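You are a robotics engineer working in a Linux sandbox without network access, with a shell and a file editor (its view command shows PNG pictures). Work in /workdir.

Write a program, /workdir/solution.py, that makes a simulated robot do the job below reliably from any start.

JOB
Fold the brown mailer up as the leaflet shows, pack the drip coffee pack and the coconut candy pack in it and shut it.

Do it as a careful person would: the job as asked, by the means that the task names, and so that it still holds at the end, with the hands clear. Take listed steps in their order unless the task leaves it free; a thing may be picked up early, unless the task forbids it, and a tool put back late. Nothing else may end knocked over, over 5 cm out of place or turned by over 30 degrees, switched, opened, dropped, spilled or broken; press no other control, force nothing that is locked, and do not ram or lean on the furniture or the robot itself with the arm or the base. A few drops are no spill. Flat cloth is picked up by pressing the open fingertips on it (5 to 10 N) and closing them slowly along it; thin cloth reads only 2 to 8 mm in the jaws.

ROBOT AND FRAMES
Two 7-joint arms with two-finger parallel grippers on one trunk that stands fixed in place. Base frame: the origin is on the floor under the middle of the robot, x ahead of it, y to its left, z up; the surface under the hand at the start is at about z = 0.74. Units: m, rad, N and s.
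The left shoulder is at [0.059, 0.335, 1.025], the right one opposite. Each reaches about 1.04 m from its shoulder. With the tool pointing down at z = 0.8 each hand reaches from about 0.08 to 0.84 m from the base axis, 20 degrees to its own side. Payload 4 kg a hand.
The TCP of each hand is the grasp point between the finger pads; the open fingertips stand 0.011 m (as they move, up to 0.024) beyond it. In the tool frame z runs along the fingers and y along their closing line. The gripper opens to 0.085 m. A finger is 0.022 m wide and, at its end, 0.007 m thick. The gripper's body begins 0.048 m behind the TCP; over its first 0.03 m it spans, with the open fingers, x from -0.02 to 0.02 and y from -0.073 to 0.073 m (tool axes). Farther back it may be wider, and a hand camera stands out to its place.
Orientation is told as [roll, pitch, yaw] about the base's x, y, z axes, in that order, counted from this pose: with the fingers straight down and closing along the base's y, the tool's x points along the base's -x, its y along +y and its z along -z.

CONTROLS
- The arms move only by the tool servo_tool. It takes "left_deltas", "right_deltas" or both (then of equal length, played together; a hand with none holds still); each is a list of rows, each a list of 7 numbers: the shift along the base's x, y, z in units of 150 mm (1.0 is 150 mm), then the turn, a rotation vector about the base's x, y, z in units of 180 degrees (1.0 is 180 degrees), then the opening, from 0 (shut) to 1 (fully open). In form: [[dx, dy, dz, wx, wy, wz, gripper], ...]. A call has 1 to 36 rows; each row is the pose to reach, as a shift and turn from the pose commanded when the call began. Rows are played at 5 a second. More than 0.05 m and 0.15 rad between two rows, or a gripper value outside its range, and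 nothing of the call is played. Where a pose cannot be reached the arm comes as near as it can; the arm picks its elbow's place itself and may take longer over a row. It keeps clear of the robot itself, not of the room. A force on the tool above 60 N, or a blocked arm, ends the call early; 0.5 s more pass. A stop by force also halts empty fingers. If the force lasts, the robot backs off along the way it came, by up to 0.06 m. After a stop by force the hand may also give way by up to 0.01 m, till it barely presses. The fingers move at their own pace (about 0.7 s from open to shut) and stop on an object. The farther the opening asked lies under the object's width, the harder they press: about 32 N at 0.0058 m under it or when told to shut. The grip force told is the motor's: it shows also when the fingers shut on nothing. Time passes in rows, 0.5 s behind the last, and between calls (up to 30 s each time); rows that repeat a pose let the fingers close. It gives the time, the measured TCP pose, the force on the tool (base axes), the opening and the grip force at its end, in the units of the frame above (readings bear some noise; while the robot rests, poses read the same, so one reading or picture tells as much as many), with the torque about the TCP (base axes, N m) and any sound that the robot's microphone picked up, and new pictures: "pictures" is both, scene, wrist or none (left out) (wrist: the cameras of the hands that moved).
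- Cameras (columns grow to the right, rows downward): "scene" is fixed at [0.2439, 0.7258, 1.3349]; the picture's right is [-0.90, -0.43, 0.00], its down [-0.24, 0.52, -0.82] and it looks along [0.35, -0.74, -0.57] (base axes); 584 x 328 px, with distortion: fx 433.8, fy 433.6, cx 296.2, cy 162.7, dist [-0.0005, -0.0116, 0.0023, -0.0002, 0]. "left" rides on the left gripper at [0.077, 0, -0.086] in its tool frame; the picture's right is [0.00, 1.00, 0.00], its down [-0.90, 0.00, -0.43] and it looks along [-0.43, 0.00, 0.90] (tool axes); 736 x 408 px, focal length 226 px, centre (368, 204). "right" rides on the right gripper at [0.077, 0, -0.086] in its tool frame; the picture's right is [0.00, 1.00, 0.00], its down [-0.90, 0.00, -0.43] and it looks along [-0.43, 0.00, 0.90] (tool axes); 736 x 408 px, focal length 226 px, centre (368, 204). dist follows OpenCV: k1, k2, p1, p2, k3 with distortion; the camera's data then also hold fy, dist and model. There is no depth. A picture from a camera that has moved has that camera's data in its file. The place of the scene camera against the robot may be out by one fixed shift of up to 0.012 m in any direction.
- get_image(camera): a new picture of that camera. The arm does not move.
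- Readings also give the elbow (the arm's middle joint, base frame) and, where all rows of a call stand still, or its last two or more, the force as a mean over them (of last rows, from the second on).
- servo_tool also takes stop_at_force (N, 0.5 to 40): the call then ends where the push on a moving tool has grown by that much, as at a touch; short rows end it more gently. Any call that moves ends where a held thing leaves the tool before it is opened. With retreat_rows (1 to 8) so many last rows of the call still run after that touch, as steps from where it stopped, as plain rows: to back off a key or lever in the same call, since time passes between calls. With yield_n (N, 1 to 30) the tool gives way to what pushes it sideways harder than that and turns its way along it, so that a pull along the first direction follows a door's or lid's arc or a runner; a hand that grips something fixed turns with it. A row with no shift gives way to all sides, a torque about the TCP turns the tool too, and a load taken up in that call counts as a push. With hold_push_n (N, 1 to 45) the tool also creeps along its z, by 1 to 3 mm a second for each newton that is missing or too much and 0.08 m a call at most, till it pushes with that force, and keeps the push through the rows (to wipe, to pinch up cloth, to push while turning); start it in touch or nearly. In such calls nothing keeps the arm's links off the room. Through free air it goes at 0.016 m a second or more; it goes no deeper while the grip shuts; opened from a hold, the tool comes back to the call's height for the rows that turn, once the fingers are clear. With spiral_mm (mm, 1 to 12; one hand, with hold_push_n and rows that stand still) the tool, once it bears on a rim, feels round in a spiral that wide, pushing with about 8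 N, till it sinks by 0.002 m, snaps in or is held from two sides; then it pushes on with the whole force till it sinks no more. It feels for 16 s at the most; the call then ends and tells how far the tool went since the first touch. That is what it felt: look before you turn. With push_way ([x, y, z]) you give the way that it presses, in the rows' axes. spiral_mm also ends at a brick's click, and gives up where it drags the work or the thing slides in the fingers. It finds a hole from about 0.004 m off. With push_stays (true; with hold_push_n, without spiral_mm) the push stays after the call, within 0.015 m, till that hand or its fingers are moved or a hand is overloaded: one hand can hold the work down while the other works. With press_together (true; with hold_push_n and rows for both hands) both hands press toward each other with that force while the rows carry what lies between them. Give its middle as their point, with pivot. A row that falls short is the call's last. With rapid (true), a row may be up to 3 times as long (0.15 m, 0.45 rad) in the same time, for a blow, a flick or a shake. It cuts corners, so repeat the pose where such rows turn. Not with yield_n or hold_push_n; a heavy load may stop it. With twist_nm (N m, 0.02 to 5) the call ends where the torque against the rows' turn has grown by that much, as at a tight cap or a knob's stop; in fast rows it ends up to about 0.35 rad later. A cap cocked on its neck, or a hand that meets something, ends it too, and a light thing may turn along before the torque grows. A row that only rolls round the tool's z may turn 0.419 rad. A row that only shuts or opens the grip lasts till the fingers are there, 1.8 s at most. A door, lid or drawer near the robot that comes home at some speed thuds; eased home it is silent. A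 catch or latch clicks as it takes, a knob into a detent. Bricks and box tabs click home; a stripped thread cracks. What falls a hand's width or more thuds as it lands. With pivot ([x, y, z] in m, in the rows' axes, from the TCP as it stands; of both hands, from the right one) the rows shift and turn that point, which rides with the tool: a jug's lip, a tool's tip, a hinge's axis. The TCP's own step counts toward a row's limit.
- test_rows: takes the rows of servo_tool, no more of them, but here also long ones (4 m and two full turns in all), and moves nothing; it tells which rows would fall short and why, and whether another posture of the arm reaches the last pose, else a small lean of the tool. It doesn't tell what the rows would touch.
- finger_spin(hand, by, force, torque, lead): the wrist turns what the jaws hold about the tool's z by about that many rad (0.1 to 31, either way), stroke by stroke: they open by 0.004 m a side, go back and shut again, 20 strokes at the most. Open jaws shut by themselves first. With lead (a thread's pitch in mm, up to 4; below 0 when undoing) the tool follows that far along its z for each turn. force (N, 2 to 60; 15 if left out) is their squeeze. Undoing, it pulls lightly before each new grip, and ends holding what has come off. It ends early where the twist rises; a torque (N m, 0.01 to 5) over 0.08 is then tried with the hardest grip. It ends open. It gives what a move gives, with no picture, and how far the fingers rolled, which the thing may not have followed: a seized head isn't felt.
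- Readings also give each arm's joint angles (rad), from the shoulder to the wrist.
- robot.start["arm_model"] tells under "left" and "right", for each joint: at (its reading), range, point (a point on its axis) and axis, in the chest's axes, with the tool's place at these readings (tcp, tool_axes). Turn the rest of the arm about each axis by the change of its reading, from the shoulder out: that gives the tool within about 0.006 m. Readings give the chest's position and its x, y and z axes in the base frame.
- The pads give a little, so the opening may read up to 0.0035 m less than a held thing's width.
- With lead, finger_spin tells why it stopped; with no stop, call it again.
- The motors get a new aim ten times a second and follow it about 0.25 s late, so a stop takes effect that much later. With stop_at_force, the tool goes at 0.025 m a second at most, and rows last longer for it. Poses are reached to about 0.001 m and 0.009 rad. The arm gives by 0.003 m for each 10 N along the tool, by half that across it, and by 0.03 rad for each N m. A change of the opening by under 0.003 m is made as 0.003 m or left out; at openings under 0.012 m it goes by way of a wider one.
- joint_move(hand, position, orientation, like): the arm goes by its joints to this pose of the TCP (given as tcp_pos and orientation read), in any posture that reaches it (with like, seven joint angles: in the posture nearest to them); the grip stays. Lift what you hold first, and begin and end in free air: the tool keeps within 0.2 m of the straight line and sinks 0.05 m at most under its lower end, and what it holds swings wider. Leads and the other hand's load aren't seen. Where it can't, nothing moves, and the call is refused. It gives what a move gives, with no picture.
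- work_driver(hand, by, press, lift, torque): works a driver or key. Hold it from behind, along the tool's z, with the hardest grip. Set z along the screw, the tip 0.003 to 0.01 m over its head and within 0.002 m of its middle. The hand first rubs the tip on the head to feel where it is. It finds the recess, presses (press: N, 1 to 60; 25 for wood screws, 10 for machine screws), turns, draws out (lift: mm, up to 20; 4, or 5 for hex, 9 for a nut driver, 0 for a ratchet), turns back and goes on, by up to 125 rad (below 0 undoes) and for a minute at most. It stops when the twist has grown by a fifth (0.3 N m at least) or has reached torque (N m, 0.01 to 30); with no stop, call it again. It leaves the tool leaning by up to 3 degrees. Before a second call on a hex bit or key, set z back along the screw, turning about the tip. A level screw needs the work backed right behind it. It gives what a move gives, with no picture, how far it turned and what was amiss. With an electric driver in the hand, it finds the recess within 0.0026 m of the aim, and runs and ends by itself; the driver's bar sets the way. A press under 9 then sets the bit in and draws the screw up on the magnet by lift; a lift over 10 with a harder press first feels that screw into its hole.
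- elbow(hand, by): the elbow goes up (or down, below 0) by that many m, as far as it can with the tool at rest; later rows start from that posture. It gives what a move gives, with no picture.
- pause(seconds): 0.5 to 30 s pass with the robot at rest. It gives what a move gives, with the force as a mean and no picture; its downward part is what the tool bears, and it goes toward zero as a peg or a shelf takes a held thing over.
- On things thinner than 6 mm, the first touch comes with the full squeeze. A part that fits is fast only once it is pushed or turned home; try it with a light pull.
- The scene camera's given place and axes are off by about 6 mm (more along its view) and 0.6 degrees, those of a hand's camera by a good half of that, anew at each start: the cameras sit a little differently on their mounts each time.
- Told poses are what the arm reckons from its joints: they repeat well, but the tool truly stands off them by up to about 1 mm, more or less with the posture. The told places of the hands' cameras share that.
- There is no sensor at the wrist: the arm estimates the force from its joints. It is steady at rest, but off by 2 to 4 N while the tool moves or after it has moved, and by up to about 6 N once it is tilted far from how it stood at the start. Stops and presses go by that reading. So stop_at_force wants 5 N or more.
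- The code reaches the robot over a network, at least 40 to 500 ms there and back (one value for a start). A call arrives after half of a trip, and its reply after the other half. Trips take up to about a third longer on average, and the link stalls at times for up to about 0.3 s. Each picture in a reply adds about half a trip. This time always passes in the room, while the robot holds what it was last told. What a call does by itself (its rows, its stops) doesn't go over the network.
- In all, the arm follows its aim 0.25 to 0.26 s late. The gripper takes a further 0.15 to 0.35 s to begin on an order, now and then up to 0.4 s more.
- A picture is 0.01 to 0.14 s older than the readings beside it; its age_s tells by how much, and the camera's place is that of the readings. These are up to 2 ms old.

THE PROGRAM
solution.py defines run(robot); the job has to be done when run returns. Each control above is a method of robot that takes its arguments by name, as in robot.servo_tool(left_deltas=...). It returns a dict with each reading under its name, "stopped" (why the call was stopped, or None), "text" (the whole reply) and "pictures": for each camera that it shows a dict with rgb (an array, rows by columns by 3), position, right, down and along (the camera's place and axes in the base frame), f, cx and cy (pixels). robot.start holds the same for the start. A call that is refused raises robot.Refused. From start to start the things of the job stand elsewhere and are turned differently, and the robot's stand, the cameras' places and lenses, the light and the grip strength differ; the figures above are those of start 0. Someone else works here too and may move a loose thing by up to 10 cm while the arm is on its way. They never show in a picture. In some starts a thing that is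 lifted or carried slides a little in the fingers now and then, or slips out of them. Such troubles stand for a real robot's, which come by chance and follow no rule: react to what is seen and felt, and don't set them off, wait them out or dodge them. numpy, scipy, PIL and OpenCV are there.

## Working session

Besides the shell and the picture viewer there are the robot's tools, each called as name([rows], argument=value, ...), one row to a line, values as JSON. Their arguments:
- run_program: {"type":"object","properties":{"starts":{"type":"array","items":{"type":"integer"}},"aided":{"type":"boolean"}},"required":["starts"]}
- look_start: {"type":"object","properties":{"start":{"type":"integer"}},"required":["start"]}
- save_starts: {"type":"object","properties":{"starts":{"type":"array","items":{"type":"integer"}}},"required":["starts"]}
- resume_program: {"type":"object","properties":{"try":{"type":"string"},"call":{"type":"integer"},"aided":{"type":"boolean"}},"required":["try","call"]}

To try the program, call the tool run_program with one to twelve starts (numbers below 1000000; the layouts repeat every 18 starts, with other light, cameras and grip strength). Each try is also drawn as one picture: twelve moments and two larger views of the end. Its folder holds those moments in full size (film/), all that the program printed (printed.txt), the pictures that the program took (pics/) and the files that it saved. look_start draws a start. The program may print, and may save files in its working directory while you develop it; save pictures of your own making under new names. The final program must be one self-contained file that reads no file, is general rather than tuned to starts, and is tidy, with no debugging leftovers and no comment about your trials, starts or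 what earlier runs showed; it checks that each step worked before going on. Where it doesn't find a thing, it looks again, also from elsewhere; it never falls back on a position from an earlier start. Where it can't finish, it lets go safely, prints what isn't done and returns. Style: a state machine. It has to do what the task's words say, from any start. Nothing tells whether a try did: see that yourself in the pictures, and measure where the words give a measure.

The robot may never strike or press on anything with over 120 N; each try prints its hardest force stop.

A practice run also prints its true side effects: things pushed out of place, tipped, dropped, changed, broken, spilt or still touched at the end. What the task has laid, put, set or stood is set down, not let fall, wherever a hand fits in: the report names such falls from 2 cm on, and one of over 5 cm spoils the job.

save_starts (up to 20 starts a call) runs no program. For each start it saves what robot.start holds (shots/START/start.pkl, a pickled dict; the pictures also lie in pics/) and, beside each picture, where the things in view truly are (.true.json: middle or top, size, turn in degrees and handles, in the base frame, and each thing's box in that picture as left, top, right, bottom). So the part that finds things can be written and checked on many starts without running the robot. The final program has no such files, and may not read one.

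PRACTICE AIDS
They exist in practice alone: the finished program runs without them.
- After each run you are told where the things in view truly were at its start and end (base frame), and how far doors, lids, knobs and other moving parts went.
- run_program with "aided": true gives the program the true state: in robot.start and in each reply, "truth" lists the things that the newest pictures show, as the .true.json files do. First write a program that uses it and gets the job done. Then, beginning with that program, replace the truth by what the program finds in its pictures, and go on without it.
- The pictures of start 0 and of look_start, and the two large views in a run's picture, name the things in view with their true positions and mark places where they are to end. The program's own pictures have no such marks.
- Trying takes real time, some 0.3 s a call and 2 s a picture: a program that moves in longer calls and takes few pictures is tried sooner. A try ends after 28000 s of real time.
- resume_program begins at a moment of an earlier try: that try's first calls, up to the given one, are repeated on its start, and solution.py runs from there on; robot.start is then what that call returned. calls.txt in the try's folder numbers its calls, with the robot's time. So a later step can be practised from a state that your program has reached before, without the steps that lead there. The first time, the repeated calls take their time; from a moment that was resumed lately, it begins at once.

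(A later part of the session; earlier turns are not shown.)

View /workdir/v/m.png

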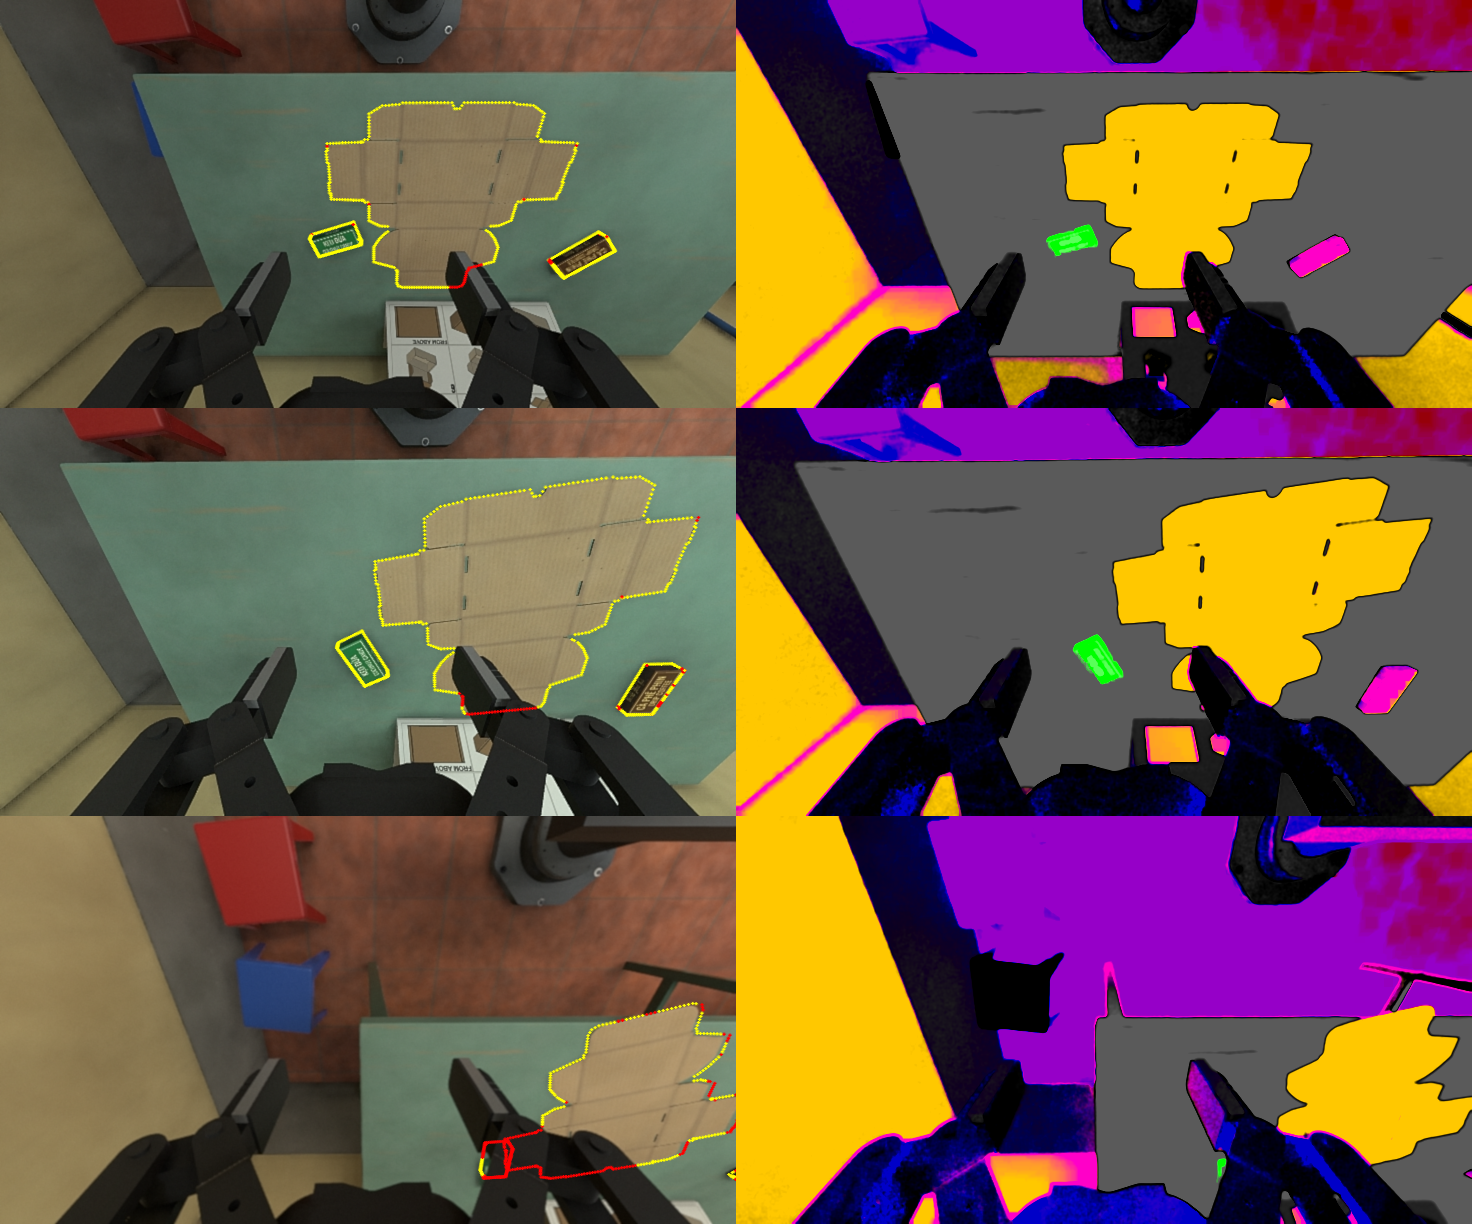

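```bash
cd /workdir && wc -l src/*.py && cat build.sh && cat t1.py
```

```text
  225 src/a_motion.py
  118 src/b_model.py
  271 src/b_vision.py
  140 src/c_clear.py
  244 src/c_fold.py
  143 src/c_shut.py
  117 src/d_job.py
   77 src/dev.py
 1335 total
#!/bin/bash
cd /workdir
if [ "$1" = final ]; then cat src/[a-d]_*.py > solution.py; else cat src/[a-d]_*.py src/dev.py "$@" > solution.py; fi
python3 -c "import ast;ast.parse(open('solution.py').read())"
def run(robot):
    job, state = dev_job(robot), "survey"
    try:
        while state != STOP:
            state = getattr(job, state)()
    except Trouble as t: print('TROUBLE in', state, t)
    finally: dump()
STOP = "done"
```

```bash
cd /workdir && cat src/a_motion.py src/b_model.py
```

```text
import numpy as np
import cv2
from scipy.spatial.transform import Rotation

DEG = np.pi / 180
EX, EY, UP = np.eye(3)
TOOL_DOWN = np.diag([-1.0, 1.0, -1.0])
NOSE = 0.024          # shut fingertips beyond the TCP
STROKE = 0.085        # widest opening
PAD_WIDTH = 0.022
PAD_THICK = 0.007


class Trouble(Exception):
    """A step did not come off."""


def vec(*a):
    return np.array(a, float)


def unit(v):
    return v / np.linalg.norm(v)


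def turn(axis, degrees):
    return Rotation.from_rotvec(np.asarray(axis, float) * degrees * DEG).as_matrix()


def wrap(degrees):
    return (degrees + 180) % 360 - 180


def sin(degrees):
    return np.sin(degrees * DEG)


def cos(degrees):
    return np.cos(degrees * DEG)


def tool_axes(lean, yaw):
    """Tool axes for a wrist that leans toward lean[:2] (degrees) and a roll of yaw."""
    return turn([-lean[1], lean[0], 0], 1) @ turn(UP, yaw) @ TOOL_DOWN


def lean_and_yaw(axes):
    back = -axes[:, 2]
    flat = np.hypot(back[0], back[1])
    lean = back[:2] * np.arctan2(flat, back[2]) / DEG / max(flat, 1e-9)
    rest = turn([-lean[1], lean[0], 0], -1) @ axes @ TOOL_DOWN
    return lean, np.arctan2(rest[1, 0], rest[0, 0]) / DEG


def tip_reach(opening):
    """How far the fingertips stand beyond the TCP at this opening."""
    return np.sqrt(0.0575 ** 2 - (opening / 2 - 0.0056) ** 2) - 0.033


def tip_corners(opening, fingers=(-1, 1)):
    """Corners of the fingertips in the tool frame, from the nose."""
    outline = ((0, 0), (PAD_THICK, 0), (0.013, -0.006))
    return np.array([[x * PAD_WIDTH / 2, finger * (opening / 2 + y), tip_reach(opening) - NOSE + z]
                     for x in (-1, 1) for finger in fingers for y, z in outline])


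class Pose:
    """Where the nose (the middle of the shut fingertips) is, the tool's axes and the opening."""

    def __init__(self, nose, axes, opening):
        self.nose, self.axes, self.opening = np.array(nose, float), axes, opening

    @property
    def tcp(self):
        return self.nose - NOSE * self.axes[:, 2]

    def moved(self, shift):
        return Pose(self.nose + shift, self.axes, self.opening)

    def opened(self, opening):
        return Pose(self.nose, self.axes, opening)


def facing(camera, lean=(0, 0, 0)):
    """Tool axes with the camera on that side and the wrist leaning that way (degrees)."""
    return tool_axes(lean, np.arctan2(-camera[1], -camera[0]) / DEG)


def touching(point, way, axes, opening, fingers=(-1, 1)):
    """Pose in which the fingertips, coming along way, just touch point."""
    corners = tip_corners(opening, fingers) @ axes.T
    reach = corners @ way
    share = np.exp((reach - reach.max()) / 0.0015)
    contact = share @ corners / share.sum()
    return Pose(point - contact - way * (reach.max() - contact @ way), axes, opening)


class Hand:
    """One arm: its commanded pose, and the cutting of ways into rows."""

    def __init__(self, name, reading):
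        self.name = name
        self.side = 1 if name == "left" else -1
        self.shoulder = vec(0.059, 0.335 * self.side, 0)
        self.carries = False
        self.read(reading)
        self.pose = self.measured
        rough = self.side * (2.6 - self.joints[6]) / DEG
        self.yaw = rough + wrap(lean_and_yaw(self.pose.axes)[1] - rough)

    def read(self, reading):
        get = lambda key: np.array(reading[f"{self.name}_{key}"], float)
        axes = Rotation.from_euler("xyz", get("orientation")).as_matrix() @ TOOL_DOWN
        self.measured = Pose(get("tcp_pos") + NOSE * axes[:, 2], axes, min(float(get("opening")), STROKE))
        self.force, self.joints = get("wrist_force"), get("joint angles")

    def yaw_of(self, axes):
        """The roll, counted so that the last joint never has to pass its end."""
        return self.side * ((self.side * lean_and_yaw(axes)[1] + 40) % 360 - 40)

    def homeward(self, point):
        """The level step from point to under the shoulder."""
        return (self.shoulder - point) * (1, 1, 0)

    def adopt(self, share=1.0):
        """Take the measured pose for the commanded one."""
        old, new = self.pose, self.measured
        twist = Rotation.from_matrix(new.axes @ old.axes.T).as_rotvec()
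        self.pose = Pose(old.nose + share * (new.nose - old.nose), turn(twist, share / DEG) @ old.axes, old.opening)
        self.yaw += wrap(lean_and_yaw(self.pose.axes)[1] - self.yaw)

    def rows(self, goals, step=0.035, spin=7.5):
        """Poses, one a row, that lead through the goals."""
        rows, pose, yaw = [], self.pose, self.yaw
        for goal in goals:
            lean0, lean1 = lean_and_yaw(pose.axes)[0], lean_and_yaw(goal.axes)[0]
            same = np.allclose(goal.axes, pose.axes, atol=0.02)
            yaw1 = yaw + wrap(lean_and_yaw(goal.axes)[1] - yaw) if same else self.yaw_of(goal.axes)
            between = lambda t: tool_axes(lean0 + t * (lean1 - lean0), yaw + t * (yaw1 - yaw))
            swing = 100 / DEG * max(Rotation.from_matrix(between(t + 0.01) @ between(t).T).magnitude() for t in (0, 0.5, 0.99))
            count = int(np.ceil(max(np.linalg.norm(goal.nose - pose.nose) / step, swing / spin, 1) - 1e-6))
            for t in np.arange(1, count + 1) / count:
                rows.append(Pose(pose.nose + t * (goal.nose - pose.nose), between(t), goal.opening))
            pose, yaw = goal, yaw1
        return rows

    def deltas(self, rows):
        start = self.pose
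        return [[*map(float, (row.tcp - start.tcp) / 0.15),
                 *map(float, Rotation.from_matrix(row.axes @ start.axes.T).as_rotvec() / np.pi),
                 float(np.clip(row.opening / STROKE, 0, 1))] for row in rows]

    def gaps(self, rows):
        """How far the hand truly is from each row."""
        here = self.measured
        return np.array([np.linalg.norm(row.nose - here.nose) + 0.1 * np.linalg.norm(row.axes - here.axes)
                         for row in rows])

    def advance(self, rows):
        for row in rows:
            self.yaw += wrap(lean_and_yaw(row.axes)[1] - self.yaw)
        self.pose = rows[-1]


class Arms:
    """Both arms. All motion goes through here."""

    def __init__(self, robot):
        self.robot = robot
        self.reply, self.heard = robot.start, ""
        self.left, self.right = Hand("left", robot.start), Hand("right", robot.start)

    def on(self, side):
        return self.left if side > 0 else self.right

    def other(self, hand):
        return self.on(-hand.side)

    def play(self, plan, loaded=False, **options):
        """Play rows for one or both hands. True if a touch that was asked for ended them."""
        length = max(map(len, plan.values()))
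        plan = {hand: rows + rows[-1:] * (length - len(rows)) for hand, rows in plan.items()}
        first = 0
        while first < length:
            count = int(np.ceil((length - first) / np.ceil((length - first) / 36)))
            part = {hand: rows[first:first + count] for hand, rows in plan.items()}
            deltas = {f"{hand.name}_deltas": hand.deltas(rows) for hand, rows in part.items()}
            self.reply = self.robot.servo_tool(**deltas, **options)
            short = [f"{key}: {text}" for key, text in self.reply.items() if "out of reach" in key]
            stopped = self.reply["stopped"]
            self.heard += self.reply.get("heard") or ""
            for hand in (self.left, self.right):
                hand.read(self.reply)
            if short or stopped:
                count = 1 + np.argmin(sum(hand.gaps(rows) for hand, rows in part.items()))
            for hand, rows in part.items():
                hand.advance(rows[:count])
                if short or stopped or "hold_push_n" in options:
                    hand.adopt()
                elif not loaded:
                    hand.adopt(1.0 if np.linalg.norm(hand.measured.nose - hand.pose.nose) > 0.0015 else 0.4)
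            first += count
            if stopped and "as was asked" in stopped:
                return True
            # Card that both fingers merely touched counts as held, so parting from it is no loss.
            if stopped and "left the tool" in stopped and not any(hand.carries for hand in plan):
                continue
            if short or stopped:
                raise Trouble(stopped or short[0])
        return False

    def go(self, hand, *goals, step=0.035, spin=7.5, **options):
        return self.play({hand: hand.rows(goals, step, spin)}, **options)

    def go_both(self, ways, step=0.035, **options):
        return self.play({hand: hand.rows(goals, step) for hand, goals in ways.items()}, **options)

    def stay(self, seconds):
        self.reply = self.robot.pause(seconds=seconds)
        for hand in (self.left, self.right):
            hand.read(self.reply)

    def feel(self, hand, way, distance, force=5):
        """Move along way until the hand touches something."""
        return self.go(hand, hand.pose.moved(way * distance), step=0.0015, stop_at_force=force)


TABLE = 0.74          # height of the table's top
CARD = 0.003          # thickness of the card
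SIDES = {1: "left", -1: "right"}


class Frame:
    """A place on the table. For the mailer: the middle of its floor, u toward the lid, v to the left of u."""

    def __init__(self, x, y, heading):
        self.origin, self.heading = vec(x, y, TABLE), heading
        self.u, self.v = vec(cos(heading), sin(heading), 0), vec(-sin(heading), cos(heading), 0)

    def at(self, u, v, w=0.0):
        return self.origin + u * self.u + v * self.v + w * UP

    def place(self, points):
        return self.origin + points @ np.array([self.u, self.v, UP])


def dotted(corners, pitch):
    """Points all round a polygon."""
    corners = np.array(corners, float)
    runs = []
    for start, end in zip(corners, np.roll(corners, -1, axis=0)):
        count = int(np.ceil(np.linalg.norm(end - start) / pitch))
        runs.append(start + np.outer(np.arange(count) / count, end - start))
    return np.vstack(runs)


def mailer_panels():
    """The cut of the blank. For each panel: its parent, the way out over its hinge, how far out that is, its corners."""
    across = lambda half: half + [(u, -v) for u, v in half[::-1]]
    along = lambda half: half + [(-u, v) for u, v in half[::-1]]
    panels = {
        "floor": (None, EX, 0, across([(-0.0615, 0.098), (0.0615, 0.098)])),
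        "front wall": ("floor", -EX, 0.0615, across([(-0.0615, 0.095), (-0.1245, 0.095), (-0.1245, 0.011), (-0.115, 0.005)])),
        "back wall": ("floor", EX, 0.0615, across([(0.0615, 0.095), (0.1245, 0.095)])),
        "lid": ("back wall", EX, 0.1245, across([(0.1245, 0.087), (0.244, 0.087)])),
        "tuck": ("lid", EX, 0.244, across([(0.244, 0.084), (0.285, 0.084), (0.2956, 0.0796), (0.3, 0.069)]))}
    ear = [(0.066, 0.095), (0.066, 0.15), (0.069, 0.153), (0.107, 0.153), (0.12, 0.13), (0.1225, 0.095)]
    wing = [(0.128, 0.087), (0.131, 0.102), (0.14, 0.116), (0.155, 0.129), (0.178, 0.142), (0.219, 0.142), (0.238, 0.087)]
    inner = [(0.0585, 0.168), (0.056, 0.2305), (0.044, 0.2305), (0.042, 0.233), (0.021, 0.233), (0.019, 0.2305)]
    for side, name in SIDES.items():
        for part, parent, hinge, corners in (
                ("outer wall", "floor", 0.098, along([(0.063, 0.098), (0.063, 0.161)])),
                ("wall top", f"{name} outer wall", 0.161, along([(0.0585, 0.161), (0.0585, 0.168)])),
                ("inner wall", f"{name} wall top", 0.168, along(inner)),
                ("front ear", "front wall", 0.095, [(-u, v) for u, v in ear]),
                ("back ear", "back wall", 0.095, ear),
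                ("wing", "lid", 0.087, wing)):
            panels[f"{name} {part}"] = (parent, side * EY, hinge, [(u, side * v) for u, v in corners])
    return panels


class Thing:
    """Something on the table, made of flat faces. Its state holds its place and the angles of its hinges."""

    def __init__(self, name, colour, faces):
        self.name, self.colour = name, colour
        self.state = {"x": 0.0, "y": 0.0, "heading": 0.0}
        ends = np.cumsum([len(face) for face in faces.values()])
        self.dots = np.vstack(list(faces.values()))
        self.faces = {key: np.arange(end - len(face), end) for (key, face), end in zip(faces.items(), ends)}
        self.next = np.concatenate([np.roll(face, -1) for face in self.faces.values()])
        self.last = np.concatenate([np.roll(face, 1) for face in self.faces.values()])

    @property
    def frame(self):
        return Frame(self.state["x"], self.state["y"], self.state["heading"])

    def move_to(self, frame):
        self.state.update(x=frame.origin[0], y=frame.origin[1], heading=frame.heading)

    def outline(self):
        """The dots round all faces, and for each the step from the middle of the sheet to its surface."""
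        return self.frame.place(self.dots), np.zeros_like(self.dots)


class Pack(Thing):
    """One of the two packs; its u runs along its length."""

    grain = 0.007

    def __init__(self, name, colour, length, width, height):
        ring = vec((1, 1), (-1, 1), (-1, -1), (1, -1)) * (length / 2, width / 2)
        faces = {"top": dotted([(*corner, height) for corner in ring], 0.004)}
        for index, (one, other) in enumerate(zip(ring, np.roll(ring, 1, axis=0))):
            faces[index] = dotted([(*one, 0), (*other, 0), (*other, height), (*one, height)], 0.004)
        super().__init__(name, colour, faces)
        self.length, self.width, self.height = length, width, height


class Mailer(Thing):
    """The mailer at any stage of folding. A hinge's angle is 0 where it lies flat."""

    grain = 0.012
    height = CARD

    def __init__(self):
        self.panels = mailer_panels()
        faces = {name: dotted([(u, v, CARD / 2) for u, v in panel[3]], 0.006) for name, panel in self.panels.items()}
        super().__init__("brown mailer", "card", faces)
        self.state.update(dict.fromkeys(self.panels, 0.0))

    def outline(self):
        frame = self.frame
        placed = {None: (np.column_stack([frame.u, frame.v, UP]), frame.origin)}
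        dots, skin = np.empty_like(self.dots), np.empty_like(self.dots)
        for name, (parent, way, distance, _) in self.panels.items():
            hinge = way * distance + UP * CARD / 2
            base, origin = placed[parent]
            axes = base @ turn((way[1], -way[0], 0), self.state[name])
            placed[name] = axes, origin + (base - axes) @ hinge
            dots[self.faces[name]] = self.dots[self.faces[name]] @ axes.T + placed[name][1]
            skin[self.faces[name]] = axes[:, 2] * CARD / 2
        return dots, skin
```

```bash
cd /workdir && cat src/c_fold.py
```

```text
FORK = 0.05           # opening at which the two fingers push a panel side by side


def fork_axes(push, lean):
    """Fingers side by side across push, the camera behind them, the wrist leaning back."""
    x = -push * cos(lean) - UP * sin(lean)
    z = push * sin(lean) - UP * cos(lean)
    return np.column_stack([x, np.cross(z, x), z])


def fork_pose(first, second, push, lean, opening=FORK):
    """Pose that puts the leading edges of the two fingertips at these points."""
    level = fork_axes(push, lean)
    y = unit(first - second) * np.sign((first - second) @ level[:, 1])
    z = unit(level[:, 2] - y * (y @ level[:, 2]))
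    axes = np.column_stack([np.cross(y, z), y, z])
    return Pose((first + second) / 2 - axes @ vec(-PAD_WIDTH / 2, 0, tip_reach(opening) - NOSE), axes, opening)


def press_down(arms, hand, force):
    """Set the fingers down on the card and keep them pressing there."""
    if not arms.feel(hand, -UP, 0.022):
        raise Trouble("the holding hand found nothing to press on")
    # A pressing arm slides away from its shoulder unless it is drawn in a little.
    inward = unit(hand.homeward(hand.pose.nose))
    goal = hand.pose.moved(inward * 5e-5 * force)
    arms.play({hand: [goal] * 4}, hold_push_n=force, push_way=[0, 0, -1], push_stays=True)


def lift_edge(arms, hand, edge, push, length, squeeze):
    """Get the fork under the free edge of a panel that lies flat.

    One fingertip raises the edge a little by friction, the other takes it over on its flat side,
    and both then lean back so that the edge rests on them. Returns the place of the hinge.
    """
    across = np.cross(UP, push) * (FORK + PAD_THICK) / 2
    clear = 0.004

    def pose(first, second, lean=0.0):
        return fork_pose(edge + across + first[0] * push + first[1] * UP,
                         edge - across + second[0] * push + second[1] * UP, push, lean)

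    ready = pose((-0.006, 0.005), (-0.006 - clear, 0.005))
    arms.go(hand, ready.moved(0.04 * UP), ready, step=0.02)
    if not arms.feel(hand, -UP, 0.012):
        raise Trouble("no table beside the edge")
    ready = ready.moved(UP * (hand.pose.nose[2] + 0.0003 - ready.nose[2]))
    arms.go(hand, ready, loaded=True)
    if not arms.feel(hand, push, 0.014, force=6):
        raise Trouble("the edge is not where it was seen")
    edge = edge + (hand.pose.nose - ready.nose) @ push * push - 0.006 * push
    edge = edge + UP * (ready.nose[2] - pose((0, 0), (-clear, 0)).nose[2])

    def inward(height):
        return length - np.sqrt(length ** 2 - height ** 2) + squeeze

    rise = 0.008
    rows = [pose((inward(0), 0), (-clear, 0))] * 2
    rows += [pose((inward(h), h), (-clear, 0.0005)) for h in rise * vec(0.3, 0.65, 1, 1)]
    rows += [pose((inward(rise), rise), (s, 0.0005)) for s in (0, inward(rise), inward(rise))]
    rows += [pose((-0.002, rise), (inward(rise), 0.0005))]
    rows += [pose((-0.002, rise), (inward(rise + h), h)) for h in rise * vec(0.5, 1)]
    for height, lean in zip(np.linspace(2 * rise, 0.036, 8), np.linspace(0, 45, 8)):
        tip = (inward(height) + rise * sin(lean), height - rise * cos(lean))
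        rows.append(pose(tip, tip, lean))
    arms.play({hand: rows}, loaded=True)
    return edge + length * push + CARD / 2 * UP


def behind_panel(hinge, push, angle, radius, axes, opening=FORK, fingers=(-1, 1)):
    """Pose in which the fingertips touch the outside of a panel raised to angle, radius from its hinge."""
    along = -push * cos(angle) + UP * sin(angle)
    inward = push * sin(angle) + UP * cos(angle)
    return touching(hinge + along * radius - inward * CARD / 2, inward, axes, opening, fingers)


def raise_back_wall(arms, sight):
    box = sight.mailer.frame
    pusher = arms.on(box.u[1])
    holder = arms.other(pusher)
    push = -box.u
    fork = fork_axes(push, 48)
    hold = lambda u, w=0.008: touching(box.at(u, 0, CARD + w), -UP, fork_axes(-push, 40), 0.05)
    above = Pose(box.at(0.32, 0, 0.1), fork_axes(push, 0), FORK)
    high = Pose(box.at(-0.18, 0, 0.2), fork_axes(-push, 0), 0.05)
    arms.go_both({holder: [high, hold(-0.08, 0.06)], pusher: [above.moved(0.1 * UP), above]})
    sight.confirm(holder, pusher)
    arms.go(holder, hold(-0.08))
    press_down(arms, holder, 25)
    hinge = lift_edge(arms, pusher, box.at(0.300, 0), push, 0.3615, 0.002)
    swing = [behind_panel(hinge, push, a, np.interp(a, (8, 45), (0.348, 0.334)), fork) for a in (8, 15, 25, 35, 45, 55, 65, 75, 85)]
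    arms.go(pusher, *swing, loaded=True)
    arms.go(pusher, *swing[-2:1:-1], step=0.04)
    arms.go(holder, holder.pose.moved(0.025 * UP), hold(-0.07, 0.035), step=0.008)
    arms.go(pusher, *swing[1::-1], step=0.025)
    arms.go(holder, hold(-0.048, 0.03), hold(-0.048), step=0.01)
    press_down(arms, holder, 25)
    hinge = hinge + 0.123 * box.u
    swing = [behind_panel(hinge, push, a, np.interp(a, (12, 60), (0.225, 0.212)), fork) for a in (12, 20, *range(30, 121, 15))]
    arms.go(pusher, *swing, step=0.03, loaded=True)
    arms.go(pusher, *swing[-2:1:-1], behind_panel(hinge, push, 8, 0.21, fork), step=0.04)
    arc = lambda angles: [behind_panel(hinge, push, a, 0.047, fork_axes(push, min(48, 180 - a))) for a in angles]
    arms.go(pusher, *arc([35]), step=0.02, loaded=True)
    arms.go(pusher, *arc(range(45, 140, 10)), step=0.012, loaded=True)
    arms.go(pusher, *arc((145, 155, 164)), step=0.003, loaded=True)
    arms.stay(30)
    arms.go(pusher, *arc(range(155, 60, -15)), step=0.012)
    back = pusher.pose.moved(-0.07 * push)
    arms.go(pusher, back, back.moved(-0.04 * push + 0.1 * UP))
    arms.go(holder, holder.pose.moved(0.04 * UP), holder.pose.moved(0.07 * UP + 0.08 * push))


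def raise_front_wall(arms, sight):
    box = sight.mailer.frame
    holder = arms.on(box.u[1])
    pusher = arms.other(holder)
    push = box.u
    near = box.v if box.v[0] < 0 else -box.v
    hinge = box.at(-0.0615, 0, CARD / 2) - 0.02 * near
    fork = fork_axes(push, 45)
    ready = behind_panel(hinge, push, 14, 0.085, fork)
    arms.go(pusher, ready.moved(0.06 * UP - 0.02 * push))
    sight.confirm(pusher, holder)
    arms.go(pusher, ready)
    axes = facing(-push, 35 * near - 8 * push)
    hold = touching(box.at(0.018, 0, CARD + 0.008) + 0.03 * near, -UP, axes, 0)
    over = Pose(box.at(0.005, 0, 0.31), facing(-push), 0)
    arms.go(holder, Pose(over.nose + 0.16 * push, over.axes, 0), over, hold.moved(-0.12 * axes[:, 2]), hold)
    press_down(arms, holder, 25)
    arc = lambda angles: [behind_panel(hinge, push, a, 0.05, fork) for a in angles]
    arms.go(pusher, *arc(range(22, 140, 10)), step=0.012, loaded=True)
    arms.go(pusher, *arc((142, 152, 160)), step=0.003, loaded=True)
    arms.stay(30)
    arms.go(pusher, *arc(range(155, 60, -15)), step=0.012)
    back = pusher.pose.moved(-0.05 * push)
    arms.go(pusher, back, back.moved(-0.04 * push + 0.1 * UP))
    arms.go(holder, hold.moved(-0.12 * axes[:, 2]), over, Pose(over.nose + 0.3 * push, over.axes, 0))


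def carry_by_front_wall(arms, sight, hand, goal):
    """Take the standing front wall between the fingers and slide the mailer to goal."""
    box = sight.mailer.frame
    side = np.sign(box.v[0]) if abs(box.v[0]) > 0.5 else 1
    grip = lambda frame, w, opening: Pose(frame.at(-0.0625, 0, w), facing(side * frame.v), opening)
    arms.go(hand, grip(box, 0.17, 0.04).moved(-0.05 * box.u), grip(box, 0.1, 0.04))
    sight.confirm(hand, arms.other(hand))
    arms.go(hand, grip(box, 0.025, 0.04))
    arms.go(hand, *[grip(box, 0.025, 0)] * 4, loaded=True)
    swing = wrap(goal.heading - box.heading)
    steps = [Frame(*(box.origin + t * (goal.origin - box.origin))[:2], box.heading + t * swing) for t in np.linspace(0, 1, 9)[1:]]
    arms.go(hand, *[grip(frame, 0.025, 0) for frame in steps], step=0.015, spin=4, loaded=True)
    arms.go(hand, *[grip(goal, 0.025, 0.03)] * 4, grip(goal, 0.14, 0.03))


def hold_floor(arms, sight, side):
    """The hand of that side of the mailer pins its floor, leaning out of the other's way."""
    box = sight.mailer.frame
    out = side * box.v
    hand = arms.on(out[1])
    axes = facing(out, 22 * out)
    hold = touching(box.at(-0.012, 0.03 * side, CARD + 0.008), -UP, axes, 0)
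    arms.go(hand, hold.moved(-0.11 * axes[:, 2] - 0.01 * box.u))
    sight.confirm(hand, arms.other(hand))
    arms.go(hand, hold.moved(-0.02 * axes[:, 2]), hold)
    press_down(arms, hand, 22)
    return hand


def aside(box, side, axes, opening=0):
    """A pose high beside the mailer in which the hand can turn freely."""
    return Pose(box.at(-0.05, 0.24 * side, 0.19), axes, opening)


def let_go(arms, hand, box, side):
    pose = hand.pose
    arms.go(hand, pose.moved(-0.03 * pose.axes[:, 2]), pose.moved(-0.12 * pose.axes[:, 2] - 0.01 * box.u), aside(box, side, pose.axes))


def fold_ears(arms, box, side):
    out = side * box.v
    hand = arms.on(out[1])
    for end in (1, -1):
        hinge, inward = box.at(0.0625 * end, 0.095 * side), -end * box.u
        axes = facing(-box.u, 50 * out - (15 if end > 0 else 0) * box.u)

        def at(angle, radius):
            pose = touching(hinge + radius * (out * cos(angle) + inward * sin(angle)),
                            inward * cos(angle) - out * sin(angle), axes, 0)
            return pose.moved(UP * (box.origin[2] + 0.016 - pose.nose[2]) - (inward * cos(angle) - out * sin(angle)) * CARD / 2)

        sweep = [at(a, np.interp(a, (-40, 0, 50, 90), (0.055, 0.048, 0.048, 0.04))) for a in range(-42, 154, 15)]
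        outside = sweep[0].moved(0.07 * out + 0.01 * UP)
        if end > 0:
            arms.go(hand, aside(box, side, axes), Pose(box.at(0, 0.24 * side, 0.06), axes, 0))
        arms.go(hand, outside, sweep[0])
        arms.go(hand, *sweep, step=0.012, loaded=True)
        arms.stay(5)
        arms.go(hand, *sweep[-2:-7:-1], sweep[-7].moved(0.07 * out + 0.01 * UP), step=0.015)
    arms.go(hand, aside(box, side, hand.pose.axes))


def fold_side(arms, box, side):
    out = side * box.v
    hand = arms.on(out[1])
    arms.go(hand, aside(box, side, fork_axes(-out, 0), FORK))
    lift_edge(arms, hand, box.at(0, 0.233 * side), -out, 0.135, 0.003)
    foot = box.at(0, 0.098 * side, CARD / 2)
    swing = [behind_panel(foot, -out, a, 0.118, fork_axes(-out, 45)) for a in range(18, 89, 10)]
    arms.go(hand, *swing, step=0.02, loaded=True)
    arms.go(hand, *swing[-2:0:-1], step=0.03)
    clear = hand.pose.moved(0.07 * out)
    arms.go(hand, clear)

    def roll(hinge, angle, radius, lean, opening):
        return behind_panel(hinge, -out, angle, radius, facing(-box.u, lean * out), opening, (-side,))

    way = [roll(foot, a, 0.118, 45, 0.07) for a in (30, 45, 60, 75, 90)]
    arms.go(hand, Pose(box.at(-0.02, 0.31 * side, 0.1), facing(-box.u, 20 * out), 0.07), way[0].moved(0.04 * out))
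    top = foot + 0.063 * UP
    way += [roll(top, a, 0.053, np.interp(a, (90, 180), (45, 22)), 0.07) for a in range(100, 181, 10)]
    arms.go(hand, *way[:5], step=0.015, loaded=True)
    arms.go(hand, *way[5:10], step=0.008, loaded=True)
    arms.go(hand, *way[10:], step=0.008, loaded=True)
    way = []
    for angle in range(186, 265, 6):
        opening = 0.05
        for _ in range(4):
            pose = roll(top - 0.007 * out, angle, 0.047, np.interp(angle, (200, 255), (22, 0)), opening)
            outer = ((pose.nose + tip_corners(opening, (side,)) @ pose.axes.T - foot) @ out).min()
            opening += CARD / 2 + np.interp(angle, (180, 210), (0.012, 0)) - outer
        way.append(pose)
    arms.go(hand, *way[:5], step=0.003, loaded=True)
    arms.go(hand, *way[5:10], step=0.003, loaded=True)
    for opening, height in ((0.028, 0.021), (0.022, 0.022), (0.016, 0.024), (0.012, 0.025), (0, 0.025)):
        pinch = Pose(box.at(0, (0.0995 - opening / 2 - (0.005 if opening == 0 else 0)) * side, height), facing(-box.u), opening)
        arms.go(hand, *[pinch] * 5, loaded=True)
    free = pinch.opened(0.03)
    arms.go(hand, *[free] * 4, free.moved(0.07 * UP))
    over = Pose(box.at(0, 0.0945 * side, 0.075), free.axes, 0)
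    arms.go(hand, *[over.moved(0.02 * UP)] * 3, over)
    arms.feel(hand, -UP, 0.016, force=8)
    arms.go(hand, over.moved(0.06 * UP), aside(box, side, free.axes))
```

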